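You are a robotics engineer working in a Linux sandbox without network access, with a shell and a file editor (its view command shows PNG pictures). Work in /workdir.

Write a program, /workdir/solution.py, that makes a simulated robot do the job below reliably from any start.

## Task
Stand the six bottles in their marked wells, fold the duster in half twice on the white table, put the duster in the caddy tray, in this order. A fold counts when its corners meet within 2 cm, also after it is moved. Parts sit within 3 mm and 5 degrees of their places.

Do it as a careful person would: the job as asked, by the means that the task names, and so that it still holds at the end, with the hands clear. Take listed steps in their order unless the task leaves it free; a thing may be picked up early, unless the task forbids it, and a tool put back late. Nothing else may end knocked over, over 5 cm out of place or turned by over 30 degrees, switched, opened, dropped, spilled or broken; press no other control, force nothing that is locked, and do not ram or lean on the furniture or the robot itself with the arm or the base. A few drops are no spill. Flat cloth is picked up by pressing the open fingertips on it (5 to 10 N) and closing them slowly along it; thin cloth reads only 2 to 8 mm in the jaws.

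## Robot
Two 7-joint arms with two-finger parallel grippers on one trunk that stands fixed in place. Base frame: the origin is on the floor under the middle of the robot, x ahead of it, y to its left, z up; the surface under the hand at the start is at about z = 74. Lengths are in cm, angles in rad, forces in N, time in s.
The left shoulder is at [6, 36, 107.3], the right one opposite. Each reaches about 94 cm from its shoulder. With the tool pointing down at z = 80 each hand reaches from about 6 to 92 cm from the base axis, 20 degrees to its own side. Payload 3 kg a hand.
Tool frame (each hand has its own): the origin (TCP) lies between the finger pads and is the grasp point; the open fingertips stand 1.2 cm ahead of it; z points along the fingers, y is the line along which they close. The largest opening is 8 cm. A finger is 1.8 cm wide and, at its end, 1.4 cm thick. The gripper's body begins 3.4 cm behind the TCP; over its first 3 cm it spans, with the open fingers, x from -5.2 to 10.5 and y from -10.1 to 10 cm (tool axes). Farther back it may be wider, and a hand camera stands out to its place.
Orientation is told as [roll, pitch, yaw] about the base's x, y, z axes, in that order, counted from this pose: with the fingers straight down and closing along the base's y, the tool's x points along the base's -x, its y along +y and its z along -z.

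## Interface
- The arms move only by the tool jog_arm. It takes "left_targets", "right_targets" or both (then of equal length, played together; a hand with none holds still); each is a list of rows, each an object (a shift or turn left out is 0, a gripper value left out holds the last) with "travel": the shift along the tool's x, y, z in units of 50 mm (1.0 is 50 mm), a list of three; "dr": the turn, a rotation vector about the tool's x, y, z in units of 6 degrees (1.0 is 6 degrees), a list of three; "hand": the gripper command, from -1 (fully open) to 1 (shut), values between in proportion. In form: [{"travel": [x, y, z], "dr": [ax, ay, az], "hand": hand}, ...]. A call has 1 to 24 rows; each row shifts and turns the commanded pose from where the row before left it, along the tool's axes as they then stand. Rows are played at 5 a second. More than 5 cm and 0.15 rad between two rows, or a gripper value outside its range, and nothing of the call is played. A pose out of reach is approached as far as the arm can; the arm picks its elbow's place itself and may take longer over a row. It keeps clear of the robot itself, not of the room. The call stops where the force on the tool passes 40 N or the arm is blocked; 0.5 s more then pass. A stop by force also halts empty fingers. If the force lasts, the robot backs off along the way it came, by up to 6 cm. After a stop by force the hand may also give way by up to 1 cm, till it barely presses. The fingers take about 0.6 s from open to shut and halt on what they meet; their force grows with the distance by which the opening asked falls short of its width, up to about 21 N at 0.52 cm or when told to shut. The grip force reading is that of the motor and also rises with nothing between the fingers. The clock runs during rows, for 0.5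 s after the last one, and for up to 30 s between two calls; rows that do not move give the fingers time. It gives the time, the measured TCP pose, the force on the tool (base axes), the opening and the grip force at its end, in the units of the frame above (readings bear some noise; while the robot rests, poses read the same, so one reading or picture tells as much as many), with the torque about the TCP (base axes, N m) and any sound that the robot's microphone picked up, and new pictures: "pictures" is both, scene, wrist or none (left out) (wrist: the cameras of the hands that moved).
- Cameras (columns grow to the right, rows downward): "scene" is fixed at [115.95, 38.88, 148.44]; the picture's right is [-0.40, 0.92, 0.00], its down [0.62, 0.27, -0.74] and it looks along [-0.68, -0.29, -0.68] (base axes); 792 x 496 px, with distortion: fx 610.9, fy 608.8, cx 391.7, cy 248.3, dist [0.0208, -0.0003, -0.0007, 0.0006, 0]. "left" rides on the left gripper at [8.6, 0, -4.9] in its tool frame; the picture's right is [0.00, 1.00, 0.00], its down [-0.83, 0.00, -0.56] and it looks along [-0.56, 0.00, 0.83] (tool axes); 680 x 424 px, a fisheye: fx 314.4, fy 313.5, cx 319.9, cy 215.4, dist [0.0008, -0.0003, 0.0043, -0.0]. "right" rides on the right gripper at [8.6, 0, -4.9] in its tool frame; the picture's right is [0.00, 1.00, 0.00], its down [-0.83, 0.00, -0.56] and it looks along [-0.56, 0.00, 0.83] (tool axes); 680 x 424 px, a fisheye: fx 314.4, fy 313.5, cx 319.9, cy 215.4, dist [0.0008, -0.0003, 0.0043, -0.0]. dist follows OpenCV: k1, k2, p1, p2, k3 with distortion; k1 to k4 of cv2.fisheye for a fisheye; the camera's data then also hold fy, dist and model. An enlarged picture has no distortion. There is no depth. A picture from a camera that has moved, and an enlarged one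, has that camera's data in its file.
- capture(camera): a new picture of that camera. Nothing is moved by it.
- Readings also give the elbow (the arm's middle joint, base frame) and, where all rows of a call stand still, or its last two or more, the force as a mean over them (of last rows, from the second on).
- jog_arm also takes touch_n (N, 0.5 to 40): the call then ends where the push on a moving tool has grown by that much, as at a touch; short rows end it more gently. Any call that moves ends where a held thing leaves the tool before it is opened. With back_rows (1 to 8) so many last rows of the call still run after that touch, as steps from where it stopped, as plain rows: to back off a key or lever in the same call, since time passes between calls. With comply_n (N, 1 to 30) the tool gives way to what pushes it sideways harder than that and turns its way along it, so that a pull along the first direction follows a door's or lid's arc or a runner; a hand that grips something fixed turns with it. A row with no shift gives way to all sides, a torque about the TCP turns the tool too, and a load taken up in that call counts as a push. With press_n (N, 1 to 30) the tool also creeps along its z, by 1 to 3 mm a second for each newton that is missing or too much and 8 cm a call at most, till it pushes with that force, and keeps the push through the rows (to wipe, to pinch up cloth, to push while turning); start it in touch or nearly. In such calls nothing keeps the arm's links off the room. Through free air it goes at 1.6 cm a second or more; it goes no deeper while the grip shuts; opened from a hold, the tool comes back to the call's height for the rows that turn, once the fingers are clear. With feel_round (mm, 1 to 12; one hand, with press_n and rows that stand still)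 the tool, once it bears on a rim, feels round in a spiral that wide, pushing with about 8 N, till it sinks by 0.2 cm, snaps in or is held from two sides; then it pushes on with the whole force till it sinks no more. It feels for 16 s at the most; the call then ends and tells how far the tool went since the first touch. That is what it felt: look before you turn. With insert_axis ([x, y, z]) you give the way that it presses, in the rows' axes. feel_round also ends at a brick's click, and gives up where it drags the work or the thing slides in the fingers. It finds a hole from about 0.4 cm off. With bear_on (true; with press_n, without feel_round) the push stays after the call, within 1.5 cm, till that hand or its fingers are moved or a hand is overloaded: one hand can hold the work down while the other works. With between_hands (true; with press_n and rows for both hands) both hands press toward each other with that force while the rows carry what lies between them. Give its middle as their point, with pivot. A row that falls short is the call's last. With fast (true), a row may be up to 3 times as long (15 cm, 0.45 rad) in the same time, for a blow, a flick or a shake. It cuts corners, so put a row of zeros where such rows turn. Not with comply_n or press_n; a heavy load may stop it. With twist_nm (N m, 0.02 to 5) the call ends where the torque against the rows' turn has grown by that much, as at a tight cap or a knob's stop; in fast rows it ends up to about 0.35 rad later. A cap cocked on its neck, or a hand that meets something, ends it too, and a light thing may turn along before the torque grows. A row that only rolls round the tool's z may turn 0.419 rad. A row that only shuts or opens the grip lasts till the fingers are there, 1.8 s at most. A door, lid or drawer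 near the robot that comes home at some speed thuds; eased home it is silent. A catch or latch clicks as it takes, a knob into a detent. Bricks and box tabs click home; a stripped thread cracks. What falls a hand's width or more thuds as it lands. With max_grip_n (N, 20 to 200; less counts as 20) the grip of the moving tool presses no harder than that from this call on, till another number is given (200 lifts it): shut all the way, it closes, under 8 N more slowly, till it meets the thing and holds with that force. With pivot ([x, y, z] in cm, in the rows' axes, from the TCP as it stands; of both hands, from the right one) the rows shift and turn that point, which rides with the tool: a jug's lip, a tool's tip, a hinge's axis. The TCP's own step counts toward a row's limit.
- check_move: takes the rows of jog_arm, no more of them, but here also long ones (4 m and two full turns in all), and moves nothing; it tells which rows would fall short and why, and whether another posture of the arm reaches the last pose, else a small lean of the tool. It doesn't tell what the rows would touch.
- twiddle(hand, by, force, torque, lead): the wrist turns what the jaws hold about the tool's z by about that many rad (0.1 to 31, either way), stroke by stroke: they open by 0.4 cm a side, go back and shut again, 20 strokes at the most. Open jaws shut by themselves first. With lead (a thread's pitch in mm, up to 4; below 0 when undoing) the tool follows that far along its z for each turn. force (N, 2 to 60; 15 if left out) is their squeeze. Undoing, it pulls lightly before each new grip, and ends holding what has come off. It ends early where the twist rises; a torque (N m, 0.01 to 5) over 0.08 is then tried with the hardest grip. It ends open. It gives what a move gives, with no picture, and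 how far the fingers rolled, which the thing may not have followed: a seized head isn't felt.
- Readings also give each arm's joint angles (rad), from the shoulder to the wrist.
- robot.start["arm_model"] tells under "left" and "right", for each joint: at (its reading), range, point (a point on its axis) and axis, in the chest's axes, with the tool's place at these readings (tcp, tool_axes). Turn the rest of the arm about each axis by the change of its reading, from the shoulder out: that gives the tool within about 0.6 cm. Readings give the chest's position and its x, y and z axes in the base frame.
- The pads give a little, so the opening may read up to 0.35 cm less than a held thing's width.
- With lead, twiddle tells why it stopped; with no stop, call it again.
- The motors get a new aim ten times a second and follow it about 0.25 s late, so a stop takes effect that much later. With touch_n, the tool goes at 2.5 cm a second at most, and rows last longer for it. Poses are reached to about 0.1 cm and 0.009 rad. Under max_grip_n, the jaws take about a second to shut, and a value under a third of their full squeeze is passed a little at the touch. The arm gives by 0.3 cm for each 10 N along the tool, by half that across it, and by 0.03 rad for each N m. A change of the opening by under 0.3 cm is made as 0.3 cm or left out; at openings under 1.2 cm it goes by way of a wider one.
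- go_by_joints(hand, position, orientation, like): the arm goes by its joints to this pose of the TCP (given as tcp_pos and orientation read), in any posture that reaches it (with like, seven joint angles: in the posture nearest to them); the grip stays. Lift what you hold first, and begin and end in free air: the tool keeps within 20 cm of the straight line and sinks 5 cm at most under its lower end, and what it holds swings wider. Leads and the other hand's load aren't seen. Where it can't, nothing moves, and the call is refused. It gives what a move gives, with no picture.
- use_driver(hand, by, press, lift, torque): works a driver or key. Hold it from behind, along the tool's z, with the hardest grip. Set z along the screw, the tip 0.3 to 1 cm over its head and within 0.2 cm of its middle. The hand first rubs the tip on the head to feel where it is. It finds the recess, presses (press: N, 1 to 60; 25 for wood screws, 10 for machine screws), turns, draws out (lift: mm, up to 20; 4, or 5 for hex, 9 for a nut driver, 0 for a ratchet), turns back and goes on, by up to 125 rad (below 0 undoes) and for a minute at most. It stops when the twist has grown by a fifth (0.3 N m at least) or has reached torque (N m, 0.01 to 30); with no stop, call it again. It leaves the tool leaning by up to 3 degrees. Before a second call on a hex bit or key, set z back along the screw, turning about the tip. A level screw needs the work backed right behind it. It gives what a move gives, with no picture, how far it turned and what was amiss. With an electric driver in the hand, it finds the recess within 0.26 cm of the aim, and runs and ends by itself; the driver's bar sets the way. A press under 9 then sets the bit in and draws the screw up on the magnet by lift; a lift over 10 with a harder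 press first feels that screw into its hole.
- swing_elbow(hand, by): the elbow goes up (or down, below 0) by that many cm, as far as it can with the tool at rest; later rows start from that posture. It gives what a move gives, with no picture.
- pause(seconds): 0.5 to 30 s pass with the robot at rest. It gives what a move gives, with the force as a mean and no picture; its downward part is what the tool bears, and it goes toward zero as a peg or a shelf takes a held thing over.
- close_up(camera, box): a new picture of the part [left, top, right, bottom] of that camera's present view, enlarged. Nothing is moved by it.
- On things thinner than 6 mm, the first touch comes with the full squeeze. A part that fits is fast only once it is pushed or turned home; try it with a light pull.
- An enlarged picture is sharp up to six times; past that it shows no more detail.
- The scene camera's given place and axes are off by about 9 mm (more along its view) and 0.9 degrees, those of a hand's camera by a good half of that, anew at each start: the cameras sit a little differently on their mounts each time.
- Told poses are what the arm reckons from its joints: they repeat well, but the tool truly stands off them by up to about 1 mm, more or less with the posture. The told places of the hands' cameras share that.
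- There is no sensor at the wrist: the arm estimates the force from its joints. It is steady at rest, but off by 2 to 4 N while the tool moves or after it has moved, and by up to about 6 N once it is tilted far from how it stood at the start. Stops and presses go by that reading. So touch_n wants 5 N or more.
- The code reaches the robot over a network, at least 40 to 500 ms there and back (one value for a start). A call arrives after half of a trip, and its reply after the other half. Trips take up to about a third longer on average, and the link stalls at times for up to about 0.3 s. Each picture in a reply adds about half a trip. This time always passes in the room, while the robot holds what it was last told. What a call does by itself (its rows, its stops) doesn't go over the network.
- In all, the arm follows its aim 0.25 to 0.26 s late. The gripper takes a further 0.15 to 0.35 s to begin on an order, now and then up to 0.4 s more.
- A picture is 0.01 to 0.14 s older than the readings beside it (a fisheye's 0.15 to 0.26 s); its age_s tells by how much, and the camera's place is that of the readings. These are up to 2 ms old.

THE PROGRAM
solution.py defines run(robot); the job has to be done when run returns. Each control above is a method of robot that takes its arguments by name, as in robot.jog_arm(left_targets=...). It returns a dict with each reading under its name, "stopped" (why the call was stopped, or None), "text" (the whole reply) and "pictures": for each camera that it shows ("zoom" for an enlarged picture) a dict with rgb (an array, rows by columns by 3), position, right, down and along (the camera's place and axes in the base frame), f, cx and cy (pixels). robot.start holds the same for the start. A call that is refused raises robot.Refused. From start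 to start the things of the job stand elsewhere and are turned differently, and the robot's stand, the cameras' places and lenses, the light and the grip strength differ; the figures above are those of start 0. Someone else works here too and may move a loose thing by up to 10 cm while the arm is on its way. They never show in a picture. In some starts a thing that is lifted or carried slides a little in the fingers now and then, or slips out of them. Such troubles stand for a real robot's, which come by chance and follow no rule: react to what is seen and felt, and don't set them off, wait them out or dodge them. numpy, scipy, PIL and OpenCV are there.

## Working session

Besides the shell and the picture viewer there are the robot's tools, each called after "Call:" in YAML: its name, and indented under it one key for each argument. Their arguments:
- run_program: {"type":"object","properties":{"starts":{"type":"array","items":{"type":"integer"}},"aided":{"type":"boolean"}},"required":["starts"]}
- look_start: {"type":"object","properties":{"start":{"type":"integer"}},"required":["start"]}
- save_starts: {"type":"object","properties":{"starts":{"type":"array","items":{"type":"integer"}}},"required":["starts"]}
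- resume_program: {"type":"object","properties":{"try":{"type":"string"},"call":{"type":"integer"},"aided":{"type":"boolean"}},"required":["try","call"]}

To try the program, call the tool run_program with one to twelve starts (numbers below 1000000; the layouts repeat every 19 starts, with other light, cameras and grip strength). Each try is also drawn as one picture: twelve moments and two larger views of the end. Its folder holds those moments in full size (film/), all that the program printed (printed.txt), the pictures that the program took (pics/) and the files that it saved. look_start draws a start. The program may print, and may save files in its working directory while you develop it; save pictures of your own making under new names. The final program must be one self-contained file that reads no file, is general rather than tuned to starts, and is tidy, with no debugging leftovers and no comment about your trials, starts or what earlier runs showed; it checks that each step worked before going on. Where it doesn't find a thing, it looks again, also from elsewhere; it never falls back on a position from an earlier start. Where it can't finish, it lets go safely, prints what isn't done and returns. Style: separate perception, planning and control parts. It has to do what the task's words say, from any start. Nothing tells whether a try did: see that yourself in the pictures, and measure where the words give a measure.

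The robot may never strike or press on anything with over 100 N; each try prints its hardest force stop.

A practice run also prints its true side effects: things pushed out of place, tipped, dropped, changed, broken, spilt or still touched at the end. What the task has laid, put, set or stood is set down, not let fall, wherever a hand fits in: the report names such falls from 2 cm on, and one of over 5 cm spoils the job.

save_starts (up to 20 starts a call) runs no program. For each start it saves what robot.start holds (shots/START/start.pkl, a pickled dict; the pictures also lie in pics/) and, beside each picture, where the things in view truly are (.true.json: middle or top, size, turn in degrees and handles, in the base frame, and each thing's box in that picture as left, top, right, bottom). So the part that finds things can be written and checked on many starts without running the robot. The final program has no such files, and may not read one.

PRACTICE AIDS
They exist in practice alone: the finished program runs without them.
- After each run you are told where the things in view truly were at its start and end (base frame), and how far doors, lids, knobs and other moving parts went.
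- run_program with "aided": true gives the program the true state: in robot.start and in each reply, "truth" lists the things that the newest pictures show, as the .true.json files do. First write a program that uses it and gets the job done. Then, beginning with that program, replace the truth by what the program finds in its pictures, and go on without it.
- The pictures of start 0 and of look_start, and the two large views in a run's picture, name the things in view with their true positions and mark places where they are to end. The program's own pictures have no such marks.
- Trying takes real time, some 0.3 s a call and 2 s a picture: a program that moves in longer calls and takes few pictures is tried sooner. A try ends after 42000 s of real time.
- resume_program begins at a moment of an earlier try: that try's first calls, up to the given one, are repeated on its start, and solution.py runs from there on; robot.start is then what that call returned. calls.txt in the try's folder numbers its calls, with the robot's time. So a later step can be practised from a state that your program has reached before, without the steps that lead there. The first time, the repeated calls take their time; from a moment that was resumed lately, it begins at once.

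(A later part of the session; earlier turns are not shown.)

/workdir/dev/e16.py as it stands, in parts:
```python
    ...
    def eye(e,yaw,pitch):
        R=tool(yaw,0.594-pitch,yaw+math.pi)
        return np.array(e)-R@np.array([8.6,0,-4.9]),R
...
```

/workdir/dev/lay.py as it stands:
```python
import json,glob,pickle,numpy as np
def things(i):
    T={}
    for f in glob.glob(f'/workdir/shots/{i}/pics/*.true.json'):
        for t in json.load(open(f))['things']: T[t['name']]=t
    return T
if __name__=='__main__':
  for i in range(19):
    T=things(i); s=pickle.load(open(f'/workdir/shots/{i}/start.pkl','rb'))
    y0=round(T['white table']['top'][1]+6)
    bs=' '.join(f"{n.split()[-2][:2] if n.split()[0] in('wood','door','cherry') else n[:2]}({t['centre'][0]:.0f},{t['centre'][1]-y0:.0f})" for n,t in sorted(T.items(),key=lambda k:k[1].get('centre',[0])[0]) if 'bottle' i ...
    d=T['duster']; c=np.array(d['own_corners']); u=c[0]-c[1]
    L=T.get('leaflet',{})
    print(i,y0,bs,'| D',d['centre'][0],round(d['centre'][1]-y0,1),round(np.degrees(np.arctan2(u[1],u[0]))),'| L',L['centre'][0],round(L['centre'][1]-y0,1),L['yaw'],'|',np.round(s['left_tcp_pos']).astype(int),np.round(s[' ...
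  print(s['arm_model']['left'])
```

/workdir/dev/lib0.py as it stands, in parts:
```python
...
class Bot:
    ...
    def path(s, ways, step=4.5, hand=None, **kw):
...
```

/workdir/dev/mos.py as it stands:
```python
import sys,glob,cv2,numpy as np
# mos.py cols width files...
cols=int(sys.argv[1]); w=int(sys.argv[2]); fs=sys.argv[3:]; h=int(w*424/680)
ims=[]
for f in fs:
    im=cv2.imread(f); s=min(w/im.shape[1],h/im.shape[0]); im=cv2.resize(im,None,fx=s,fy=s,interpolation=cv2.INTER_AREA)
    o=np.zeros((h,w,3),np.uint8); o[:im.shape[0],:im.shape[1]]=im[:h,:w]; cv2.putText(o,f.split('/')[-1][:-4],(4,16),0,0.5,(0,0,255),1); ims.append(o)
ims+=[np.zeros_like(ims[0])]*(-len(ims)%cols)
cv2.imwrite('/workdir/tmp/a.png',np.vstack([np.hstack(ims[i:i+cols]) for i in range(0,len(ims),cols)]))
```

View /workdir/tmp/a.png

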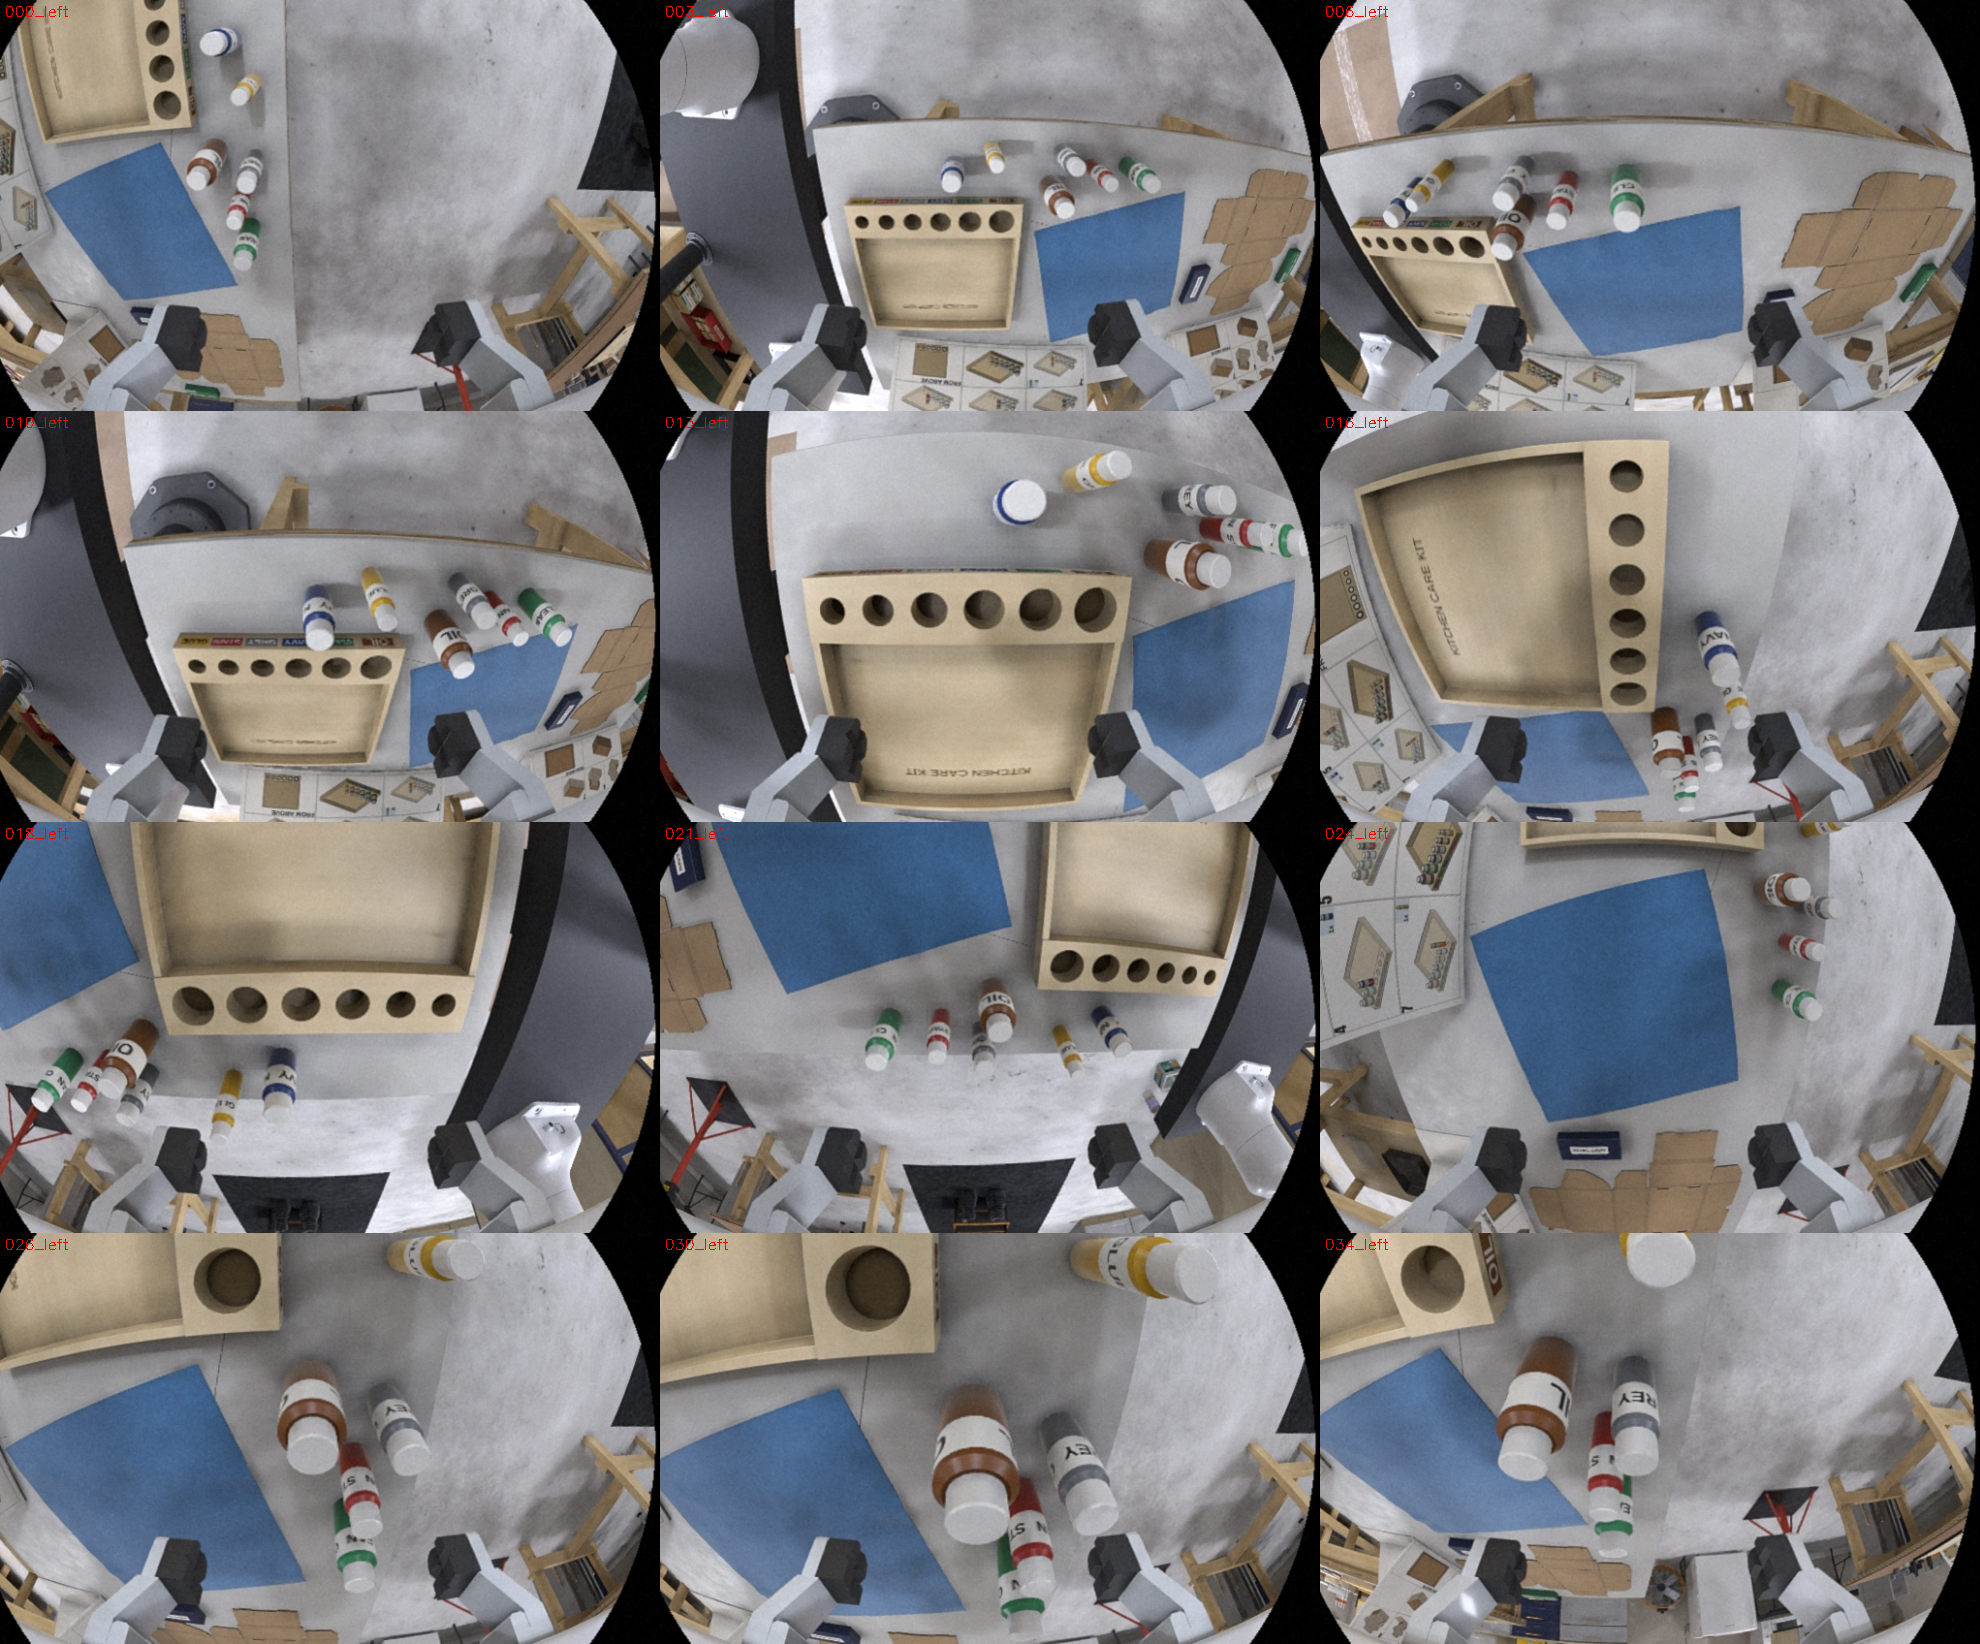

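View /workdir/start0/pics/000_scene.png

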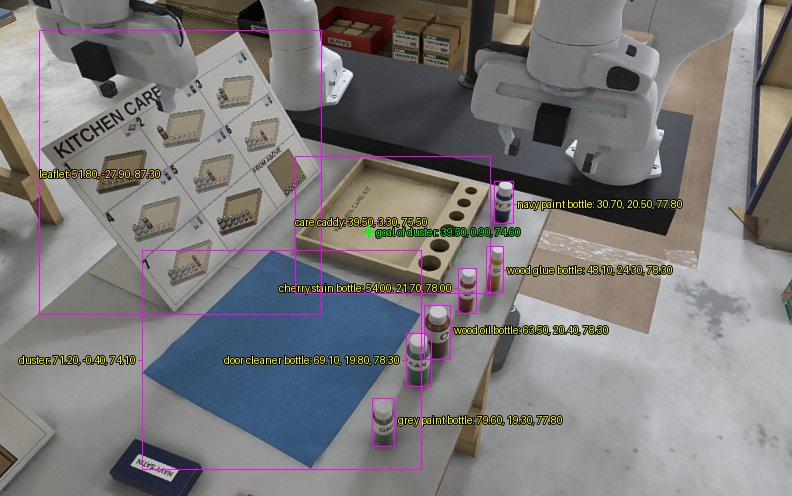

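```bash
cd /workdir/dev; python mos.py 3 900 ../runs/030_start7/pics/*zoom.png ../runs/030_start11/pics/007_zoom.png; cat ../runs/030_start7/pics/007_zoom.json; cat ../runs/030_start7/pics/006_left.json; python -c "
from lay import *
T=things(7)
for k,v in T.items(): print(v)
"; python -c "
import cv2; print(cv2.imread('/workdir/runs/030_start7/pics/007_zoom.png').shape)"
```

```text
{"position": [70.0, 33.03, 104.09], "right": [1.0, -0.0027, 0.0053], "down": [-0.0052, -0.8281, 0.5605], "along": [0.0029, -0.5606, -0.8281], "f": 771.8, "cx": 339.5, "cy": 541.6, "age_s": 0.248}{"position": [70.0, 33.04, 104.09], "right": [1.0, -0.0027, 0.0053], "down": [-0.0052, -0.8281, 0.5605], "along": [0.0029, -0.5605, -0.8281], "f": 314.4, "cx": 319.9, "cy": 215.4, "fy": 313.5, "dist": [0.0008, -0.0003, 0.0043, -0.0], "model": "fisheye", "age_s": 0.228}{'name': 'wood oil bottle', 'centre': [57.2, 13.3, 78.3], 'size': [3.6, 3.6, 8.6], 'yaw': -175.0, 'tilt': 0, 'foot_top_z': [74.0, 82.6], 'box': [193, 142, 236, 197]}
{'name': 'door cleaner bottle', 'centre': [69.8, 17.0, 78.3], 'size': [3.2, 3.2, 8.6], 'yaw': -132.0, 'tilt': 0, 'foot_top_z': [74.0, 82.6], 'box': [240, 225, 270, 280]}
{'name': 'navy paint bottle', 'centre': [42.8, 16.6, 77.8], 'size': [2.9, 2.9, 7.6], 'yaw': -74.0, 'tilt': 0, 'foot_top_z': [74.0, 81.6], 'box': [204, 27, 251, 61]}
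{'name': 'grey paint bottle', 'centre': [58.4, 18.6, 77.8], 'size': [2.6, 2.6, 7.6], 'yaw': 62.0, 'tilt': 0, 'foot_top_z': [74.0, 81.6], 'box': [244, 154, 273, 200]}
{'name': 'cherry stain bottle', 'centre': [63.4, 16.7, 78.0], 'size': [2.4, 2.4, 8.1], 'yaw': -177.0, 'tilt': 0, 'foot_top_z': [74.0, 82.1], 'box': [234, 195, 260, 238]}
{'name': 'wood glue bottle', 'centre': [48.2, 19.1, 78.3], 'size': [2.1, 2.1, 8.6], 'yaw': -170.0, 'tilt': 0, 'foot_top_z': [74.0, 82.6], 'box': [237, 76, 271, 110]}
{'name': 'duster', 'centre': [73.3, -5.1, 74.1], 'corners': [[55.4, 5.4, 74.2], [62.7, -23.3, 74.1], [91.5, -15.8, 74.2], [83.8, 12.8, 74.1]], 'top_z': 74.4, 'own_corners': [[83.8, 12.8, 74.1], [55.4, 5.4, 74.2], [62.7, -23.3, 74.1], [91.5, -15.8, 74.2]], 'lies_open': 1.0, 'box': [48, 143, 247, 322]}
{'name': 'white table', 'top': [84.0, -11.0, 74.0], 'size': [123.0, 66.0], 'yaw': -180.0}
{'name': 'caddy tray', 'top': [39.5, -4.1, 74.6], 'size': [24.8, 20.0], 'yaw': -180.0}
{'name': 'leaflet', 'centre': [49.3, -31.9, 87.3], 'size': [42.0, 19.3, 26.5], 'yaw': 172.0, 'tilt': 0, 'foot_top_z': [74.0, 100.5], 'box': [-34, -42, 110, 328]}
{'name': 'care caddy', 'centre': [39.5, -1.7, 75.5], 'size': [26.4, 26.6, 3.0], 'yaw': -180.0, 'tilt': 0, 'foot_top_z': [74.0, 77.0], 'box': [-38, -106, 245, 167]}
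(680, 680, 3)[ WARN:0@0.119] global loadsave.cpp:275 findDecoder imread_('../runs/030_start11/pics/007_zoom.png'): can't open/read file: check file path/integrity
Traceback (most recent call last):
  File "/workdir/dev/mos.py", line 6, in <module>
    im=cv2.imread(f); s=min(w/im.shape[1],h/im.shape[0]); im=cv2.resize(im,None,fx=s,fy=s,interpolation=cv2.INTER_AREA)
                              ^^^^^^^^
AttributeError: 'NoneType' object has no attribute 'shape'
```

View /workdir/tmp/a.png

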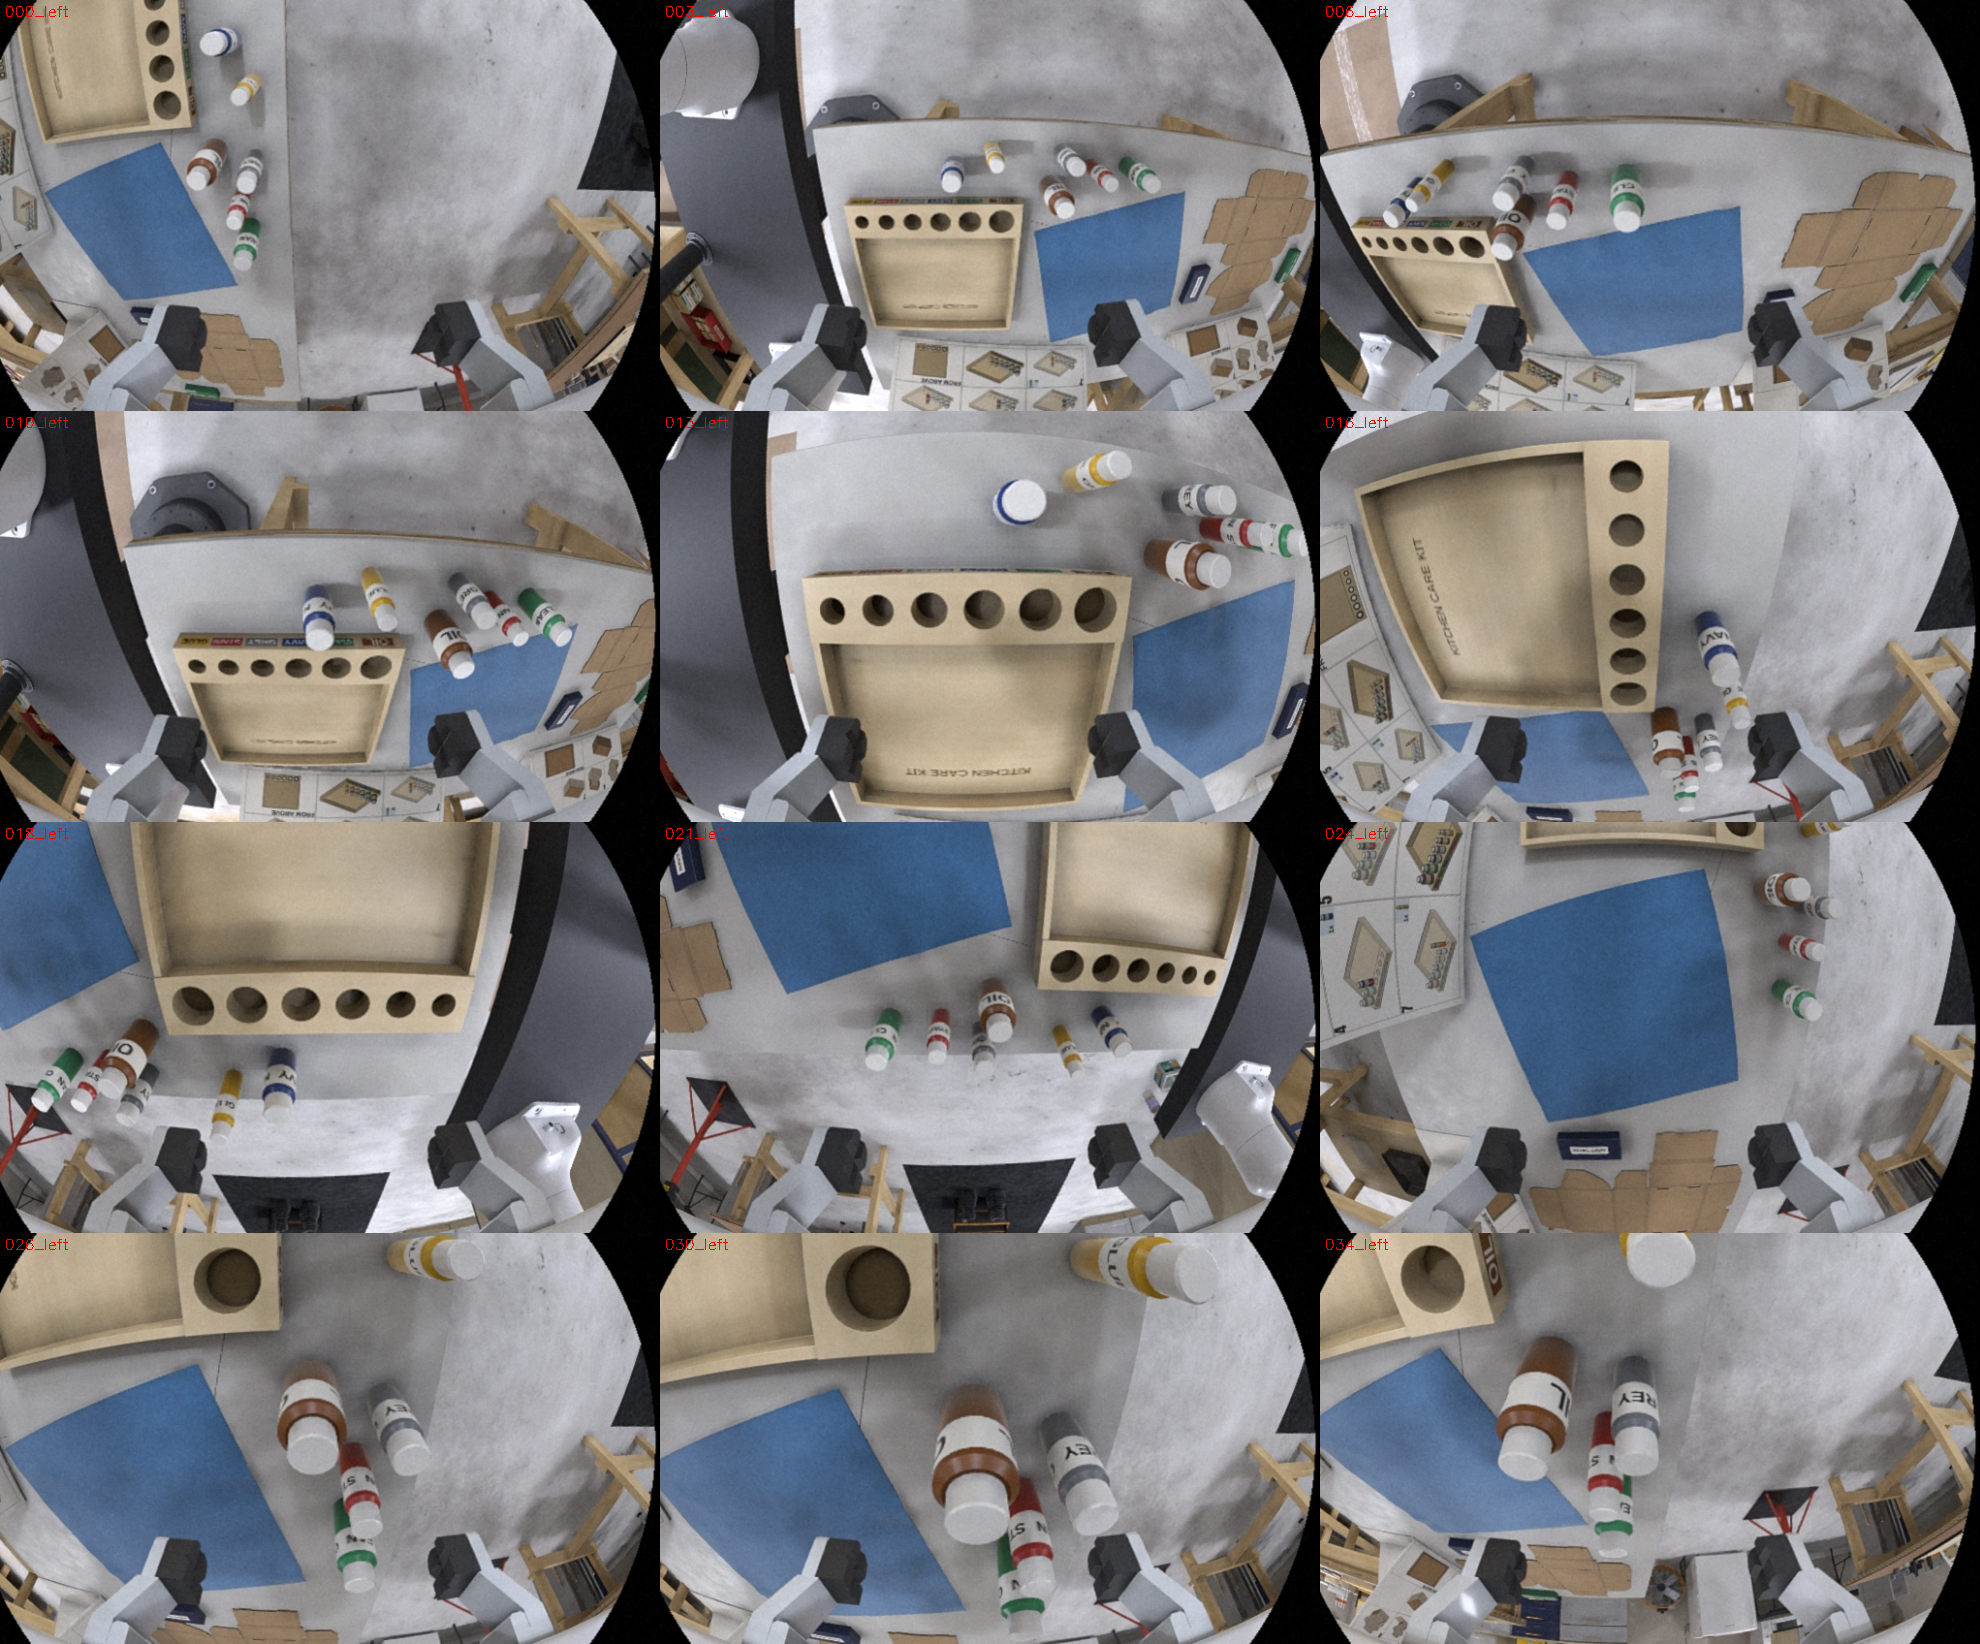

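```bash
cd /workdir/dev; python - <<'E'
import cv2,glob,numpy as np
fs=sorted(glob.glob('../runs/030_start7/pics/*zoom.png'))[:4]+sorted(glob.glob('../runs/030_start11/pics/*zoom.png'))[:2]
ims=[cv2.resize(cv2.imread(f),(600,600)) for f in fs]
cv2.imwrite('../tmp/a.png',np.vstack([np.hstack(ims[:3]),np.hstack(ims[3:])]))
E
```

```text
(no output)
```

View /workdir/tmp/a.png

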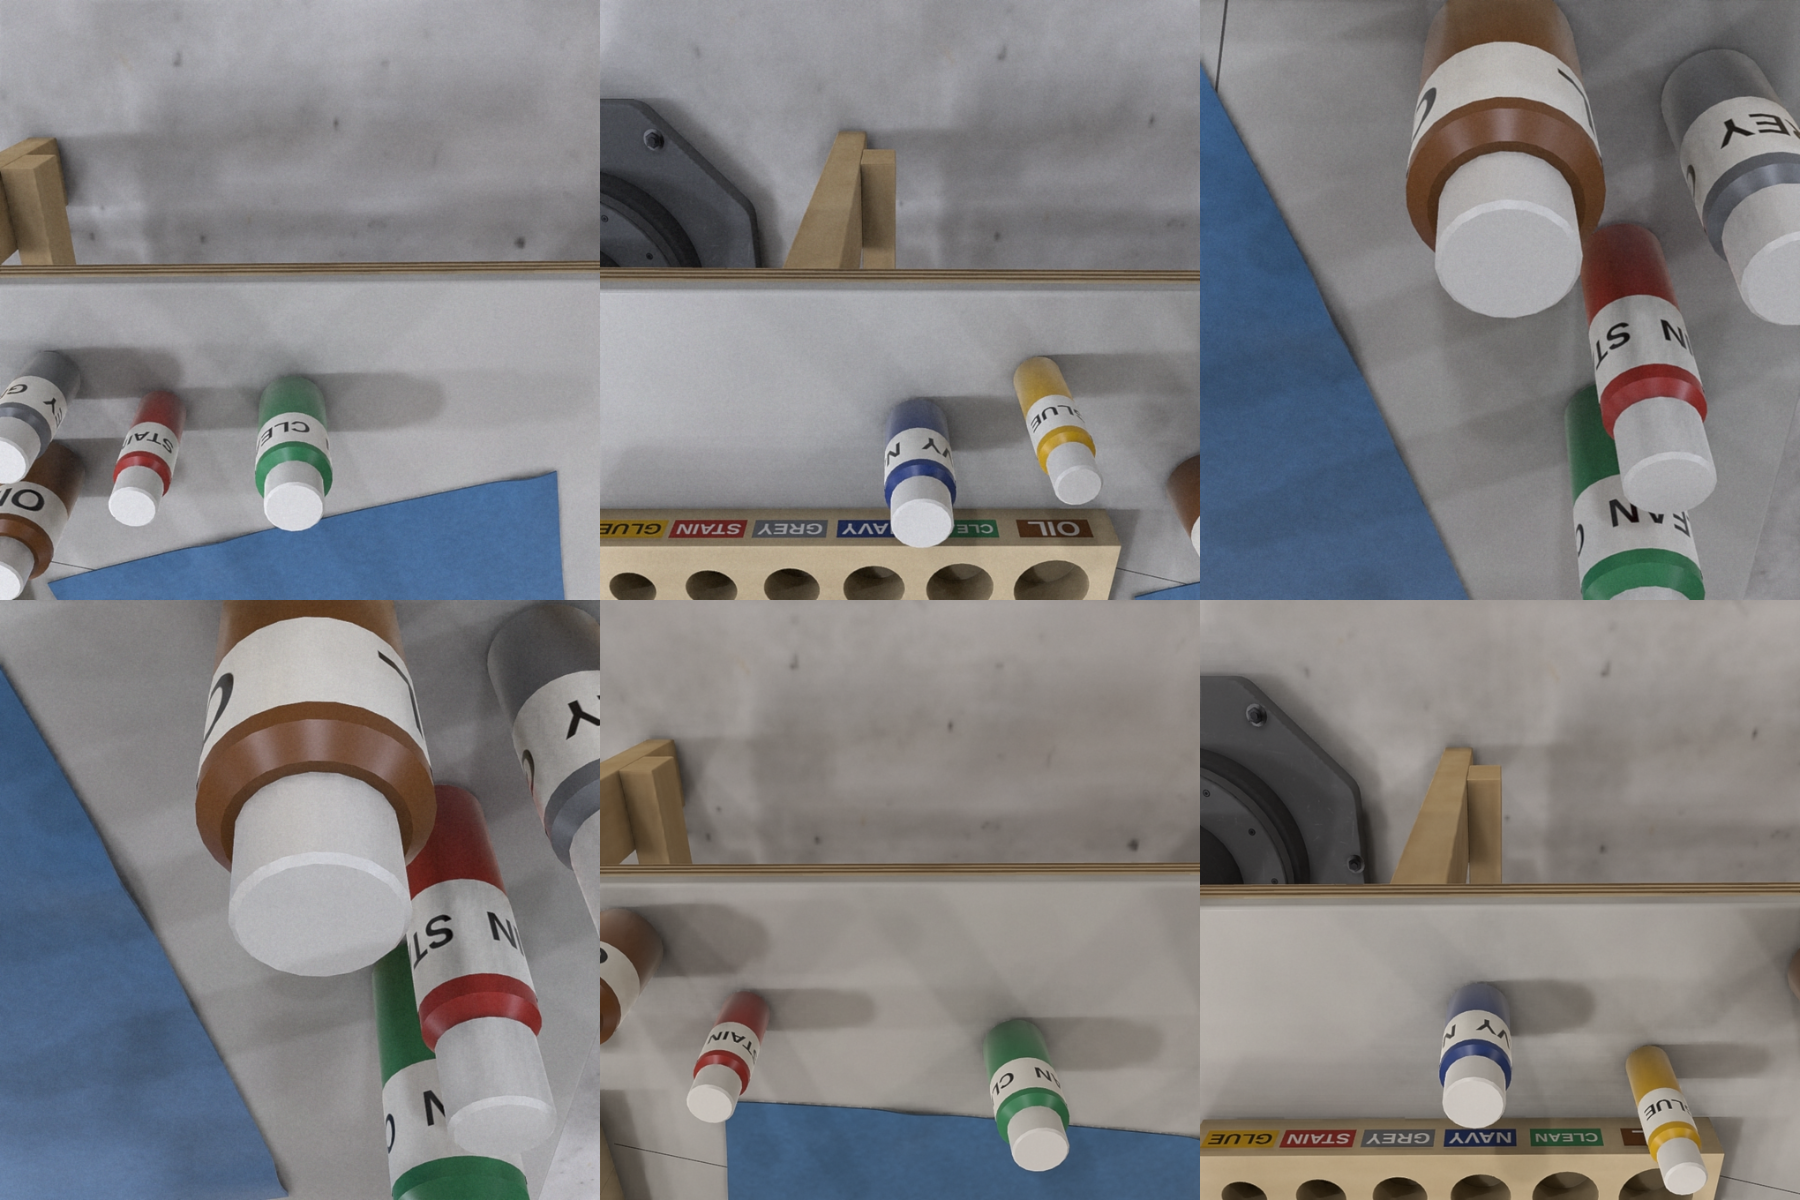

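```bash
mkdir -p /workdir/src; cd /workdir/src; cat > p0.py <<'E'
import math
from collections import namedtuple
import cv2
import numpy as np
from scipy.optimize import least_squares
from scipy.spatial.transform import Rotation
TABLE_Z=74.0
Kind = namedtuple("Kind", "name radius height colour well_radius well_offset")
KINDS = (
    Kind("oil", 1.80, 8.6, (0.62, 0.34, 0.19), 1.95, 10.12),
    Kind("cleaner", 1.60, 8.6, (0.22, 0.66, 0.38), 1.73, 5.50),
    Kind("navy paint", 1.45, 7.6, (0.20, 0.25, 0.55), 1.57, 1.19),
    Kind("grey paint", 1.30, 7.6, (0.58, 0.60, 0.65), 1.42, -2.90),
    Kind("stain", 1.20, 8.1, (0.78, 0.20, 0.20), 1.30, -6.90),
    Kind("glue", 1.05, 8.6, (0.98, 0.72, 0.15), 1.16, -10.80),
)
CADDY_HALF=np.array([13.2,13.3]); CADDY_HEIGHT=3.0; WELL_ROW=10.48
UP=np.array([0,0,1.0])
def unit(v):
    v=np.asarray(v,float); return v/np.maximum(np.linalg.norm(v,axis=-1,keepdims=True),1e-9)
def turn(v): return Rotation.from_rotvec(v).as_matrix()
def at_height(p,z):
    p=np.asarray(p,float)[...,:2]; return np.concatenate([p,np.full_like(p[...,:1],z)],-1)
class View:
    def __init__(self,picture,mount=np.zeros(6)):
        self.picture=picture
        left,_,right=np.linalg.svd(np.array([picture[k] for k in("right","down","along")],float).T)
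        self.place=np.array(picture["position"],float)+left@right@mount[:3]
        self.axes=left@right@turn(mount[3:])
        self.focal=np.array([picture["f"],picture["fy"]]); self.centre=np.array([picture["cx"],picture["cy"]])
        self.bend=np.r_[picture["dist"][3::-1],1.0]
        rgb=cv2.GaussianBlur(picture["rgb"].astype(np.float32),(0,0),0.7)+1
        grey=rgb[(rgb.min(-1)>0.75*rgb.max(-1))&(rgb.min(-1)>80)]
        self.rgb=rgb/np.median(grey,axis=0).astype(np.float32)
    def project(self,points):
        q=(np.asarray(points,float)-self.place)@self.axes
        aside=np.maximum(np.hypot(q[...,0],q[...,1]),1e-9); angle=np.arctan2(aside,q[...,2])
        return q[...,:2]*(angle*np.polyval(self.bend,angle**2)/aside)[...,None]*self.focal+self.centre
    def on_plane(self,pixels,z):
        flat=(np.asarray(pixels,float)-self.centre)/self.focal
        bent=angle=np.linalg.norm(flat,axis=-1,keepdims=True)
        for _ in range(6): angle=bent/np.polyval(self.bend,angle**2)
        rays=np.concatenate([unit(flat)*np.sin(angle),np.cos(angle)],-1)@self.axes.T
        return self.place+rays*((z-self.place[2])/rays[...,2:])
    def sample(self,image,points): return sample(image,self.project(points))
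def sample(image,pixels):
    pixels=np.asarray(pixels,np.float32)
    return cv2.remap(image,pixels[...,0],pixels[...,1],cv2.INTER_LINEAR,borderValue=(np.nan,)*3)
def grid(xs,ys,z):
    return at_height(np.stack(np.meshgrid(xs,ys,indexing="ij"),-1),z)
def find_steps(image,pixels,normals,reach):
    shifts=np.arange(-reach-1.5,reach+1.6,0.5)
    values=sample(image,pixels[:,None]+normals[:,None]*shifts[:,None])
    rise=np.nan_to_num((values[:,4:]-values[:,:-4])/ (values[:,4:]+values[:,:-4]).max(1,keepdims=True))
    best=1+rise[:,1:-1].argmax(1); rows=np.arange(len(best))
    a,b,c=rise[rows,best-1],rise[rows,best],rise[rows,best+1]
    peak=(b>=a)&(b>=c)
    return shifts[2+best]+0.25*np.clip((a-c)/np.minimum(a-2*b+c,-1e-6),-2,2),b*peak
def fit_edges(view,image,model,guess,spread,reaches=(6,4,2,2),least=0.03):
    guess=np.array(guess,float); x=guess.copy(); spread=np.asarray(spread,float)
    for reach in reaches:
        points,along,bright=model(x); pixels=view.project(points)
        normals=unit(view.project(points+0.01*along)-pixels)[:,::-1]*[1,-1]
        normals*=np.sign(((view.project(points+0.01*bright)-pixels)*normals).sum(-1))[:,None]
        shifts,strength=find_steps(image,pixels,normals,reach)
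        slope=np.stack([((view.project(model(x+1e-3*e)[0])-pixels)*normals).sum(-1)*1e3 for e in np.diag(spread)],-1)
        step=np.zeros(len(x))
        for scale in (reach,reach/2,0.7,0.5,0.5):
            weight=(strength>least)*np.minimum(strength/0.1,1)/(1+((shifts-slope@step)/scale)**2)**2
            step=np.linalg.solve(slope.T*weight@slope+np.eye(len(x)),slope.T*weight@shifts+(guess-x)/spread)
        x+=step*spread
    return x,(strength>least)&(abs(shifts-slope@step)<0.8)
def circle(n=48):
    a=np.arange(n)*2*np.pi/n
    return np.stack([np.cos(a),np.sin(a),0*a],-1)
def fit_well(view,kind,centre,reaches=(6,4,2,2),free=0.03):
    out=circle()
    def rim(x): return np.r_[x[:2],centre[2]]+x[2]*out,np.cross(UP,out),out
    x,good=fit_edges(view,view.rgb[...,0].copy(),rim,[centre[0],centre[1],kind.well_radius],[1,1,free],reaches)
    return x,good.mean()
E
cat > t0.py <<'E'
from p0 import *
import json,glob,sys,pickle
def load(path):
    d=json.load(open(path[:-4]+'.json')); d['rgb']=cv2.imread(path)[...,::-1].copy(); return d
if __name__=='__main__':
  for run,y0,sel in (('030_start7',-5,slice(1,9)),('030_start11',-10,slice(1,9)),('005_start0',0,slice(1,None))):
    pics=[load(f) for f in sorted(glob.glob(f'../runs/{run}/pics/*left.png'))[sel]]
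    mount=np.zeros(6); W=np.array([[39.5+k.well_offset,y0+3.3+WELL_ROW,77] for k in KINDS])
    for it in range(3):
        obs=[]; rad=[[] for k in KINDS]
        for i,p in enumerate(pics):
            v=View(p,mount)
            for j,k in enumerate(KINDS):
                x,g=fit_well(v,k,W[j],(14,8,4,2,2) if it==0 else (4,2,2),0.1)
                if g>0.75: obs.append((i,j,v.project(at_height(x,W[j][2])))); rad[j].append(x[2])
        views=lambda m:[View({**p,'rgb':np.full((2,2,3),200)},m) for p in pics]
        def res(x):
            vs=views(x[:6]); out=[]
            for i,j,uv in obs: out+=list((vs[i].on_plane(uv,x[6])[:2]-x[7+2*j:9+2*j])/0.03)
            return np.r_[out,x[:3]/0.4,x[3:6]/0.007,(x[6]-77)/1]
        r=least_squares(res,np.r_[mount,77,W[:,:2].ravel()],loss='soft_l1'); mount=r.x[:6]; W=at_height(r.x[7:].reshape(6,2),r.x[6])
        C=np.linalg.inv(r.jac.T@r.jac)
        print(run,len(obs),np.round(mount,4),'z',round(r.x[6],3),'rms',round(np.std(r.fun[:-7])*.03,3),np.round(np.sqrt(np.diag(C))[:9],3))
    print(np.round(W[:,0]-39.5,3),np.round(W[:,1]-y0-3.3,3),[round(np.median(a),3) for a in rad])
    np.save(f'../tmp/mount_{run}.npy',mount)
E
time python t0.py
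```

```text
030_start7 42 [-0.372  -0.1274  0.2701 -0.0073  0.013   0.0069] z 76.995 rms 0.015 [0.02  0.034 0.064 0.001 0.001 0.    0.067 0.013 0.014]
030_start7 42 [-0.3739 -0.1287  0.2709 -0.0073  0.013   0.0069] z 76.994 rms 0.015 [0.02  0.034 0.064 0.001 0.001 0.    0.067 0.013 0.014]
030_start7 42 [-0.3739 -0.129   0.2708 -0.0073  0.013   0.0069] z 76.994 rms 0.015 [0.02  0.034 0.064 0.001 0.001 0.    0.067 0.013 0.014]
[ 10.175   5.578   1.282  -2.816  -6.812 -10.714] [10.6   10.599 10.6   10.598 10.595 10.597] [np.float64(1.856), np.float64(1.66), np.float64(1.503), np.float64(1.355), np.float64(1.229), np.float64(1.096)]
030_start11 42 [-0.271   0.216  -0.3857 -0.0021  0.0011  0.0056] z 76.957 rms 0.012 [0.018 0.034 0.062 0.001 0.    0.    0.065 0.013 0.014]
030_start11 42 [-0.2715  0.2173 -0.3894 -0.0021  0.0011  0.0056] z 76.958 rms 0.013 [0.018 0.034 0.062 0.001 0.    0.    0.065 0.013 0.014]
030_start11 42 [-0.2718  0.2167 -0.3895 -0.0021  0.0011  0.0056] z 76.958 rms 0.012 [0.018 0.034 0.062 0.001 0.    0.    0.065 0.013 0.014]
[ 10.203   5.598   1.301  -2.802  -6.802 -10.702] [10.447 10.451 10.457 10.462 10.466 10.471] [np.float64(1.864), np.float64(1.661), np.float64(1.513), np.float64(1.36), np.float64(1.237), np.float64(1.107)]
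005_start0 33 [-0.3844 -0.6496  0.0814 -0.0112  0.0051 -0.0043] z 77.002 rms 0.01 [0.053 0.053 0.048 0.002 0.002 0.002 0.057 0.036 0.024]
005_start0 33 [-0.3831 -0.6528  0.0794 -0.0113  0.005  -0.0043] z 77.001 rms 0.01 [0.053 0.053 0.048 0.002 0.002 0.002 0.058 0.036 0.024]
005_start0 33 [-0.3831 -0.6524  0.0788 -0.0113  0.005  -0.0043] z 77.003 rms 0.01 [0.053 0.053 0.048 0.002 0.002 0.002 0.058 0.036 0.024]
[ 10.123   5.518   1.219  -2.882  -6.887 -10.799] [10.538 10.517 10.497 10.481 10.461 10.448] [np.float64(1.855), np.float64(1.66), np.float64(1.508), np.float64(1.361), np.float64(1.24), np.float64(1.103)]
real	0m11.292s
user	0m10.975s
sys	0m0.232s
```

```bash
cd /workdir/src; cat > t1.py <<'E'
from p0 import *
from t0 import load
import glob,sys,json
sys.path.append('../dev'); from lay import things
import cam0
NAMES=['wood oil bottle','door cleaner bottle','navy paint bottle','grey paint bottle','cherry stain bottle','wood glue bottle']
tiles=[]
for run,st in (('030_start7',7),('030_start11',11)):
    mount=np.load(f'../tmp/mount_{run}.npy'); T=things(st); row=[]
    for k,n in zip(KINDS,NAMES):
        c=at_height(T[n]['centre'],74); best=None
        for f in sorted(glob.glob(f'../runs/{run}/pics/*zoom.png')+glob.glob(f'../runs/{run}/pics/*left.png')):
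            v=cam0.load(f); v.p=v.p+v.R@mount[:3]; v.R=v.R@turn(mount[3:])
            uv=v.project([c,c+[0,0,9]]); H,W=v.rgb.shape[:2]
            if (uv<15).any() or (uv>[W-15,H-15]).any() or (c-v.p)@v.R[:,2]<0: continue
            L=np.linalg.norm(uv[0]-uv[1])
            if best is None or L>best[0]: best=(L,v,f)
        _,v,f=best; d=unit(at_height(v.p-c,0)); s=np.cross(UP,d)
        a,h=np.meshgrid(np.arange(-1.5,1.5,0.015),np.arange(11,-0.5,-0.015))
        P=c+k.radius*(np.cos(a)[...,None]*d+np.sin(a)[...,None]*s)+h[...,None]*UP
        uv=v.project(P).astype(np.float32); im=cv2.remap(v.rgb,uv[...,0],uv[...,1],cv2.INTER_LINEAR)[...,::-1].copy()
        for z in range(0,10): y=int((11-z)/0.015); cv2.line(im,(0,y),(25,y),(0,0,255)); cv2.putText(im,str(z),(26,y+4),0,0.4,(0,0,255))
        cv2.putText(im,f[-12:-4],(5,15),0,0.5,(0,0,255)); row.append(im)
    tiles.append(np.hstack(row))
cv2.imwrite('../tmp/a.png',np.vstack(tiles))
E
python t1.py
```

```text
(no output)
```

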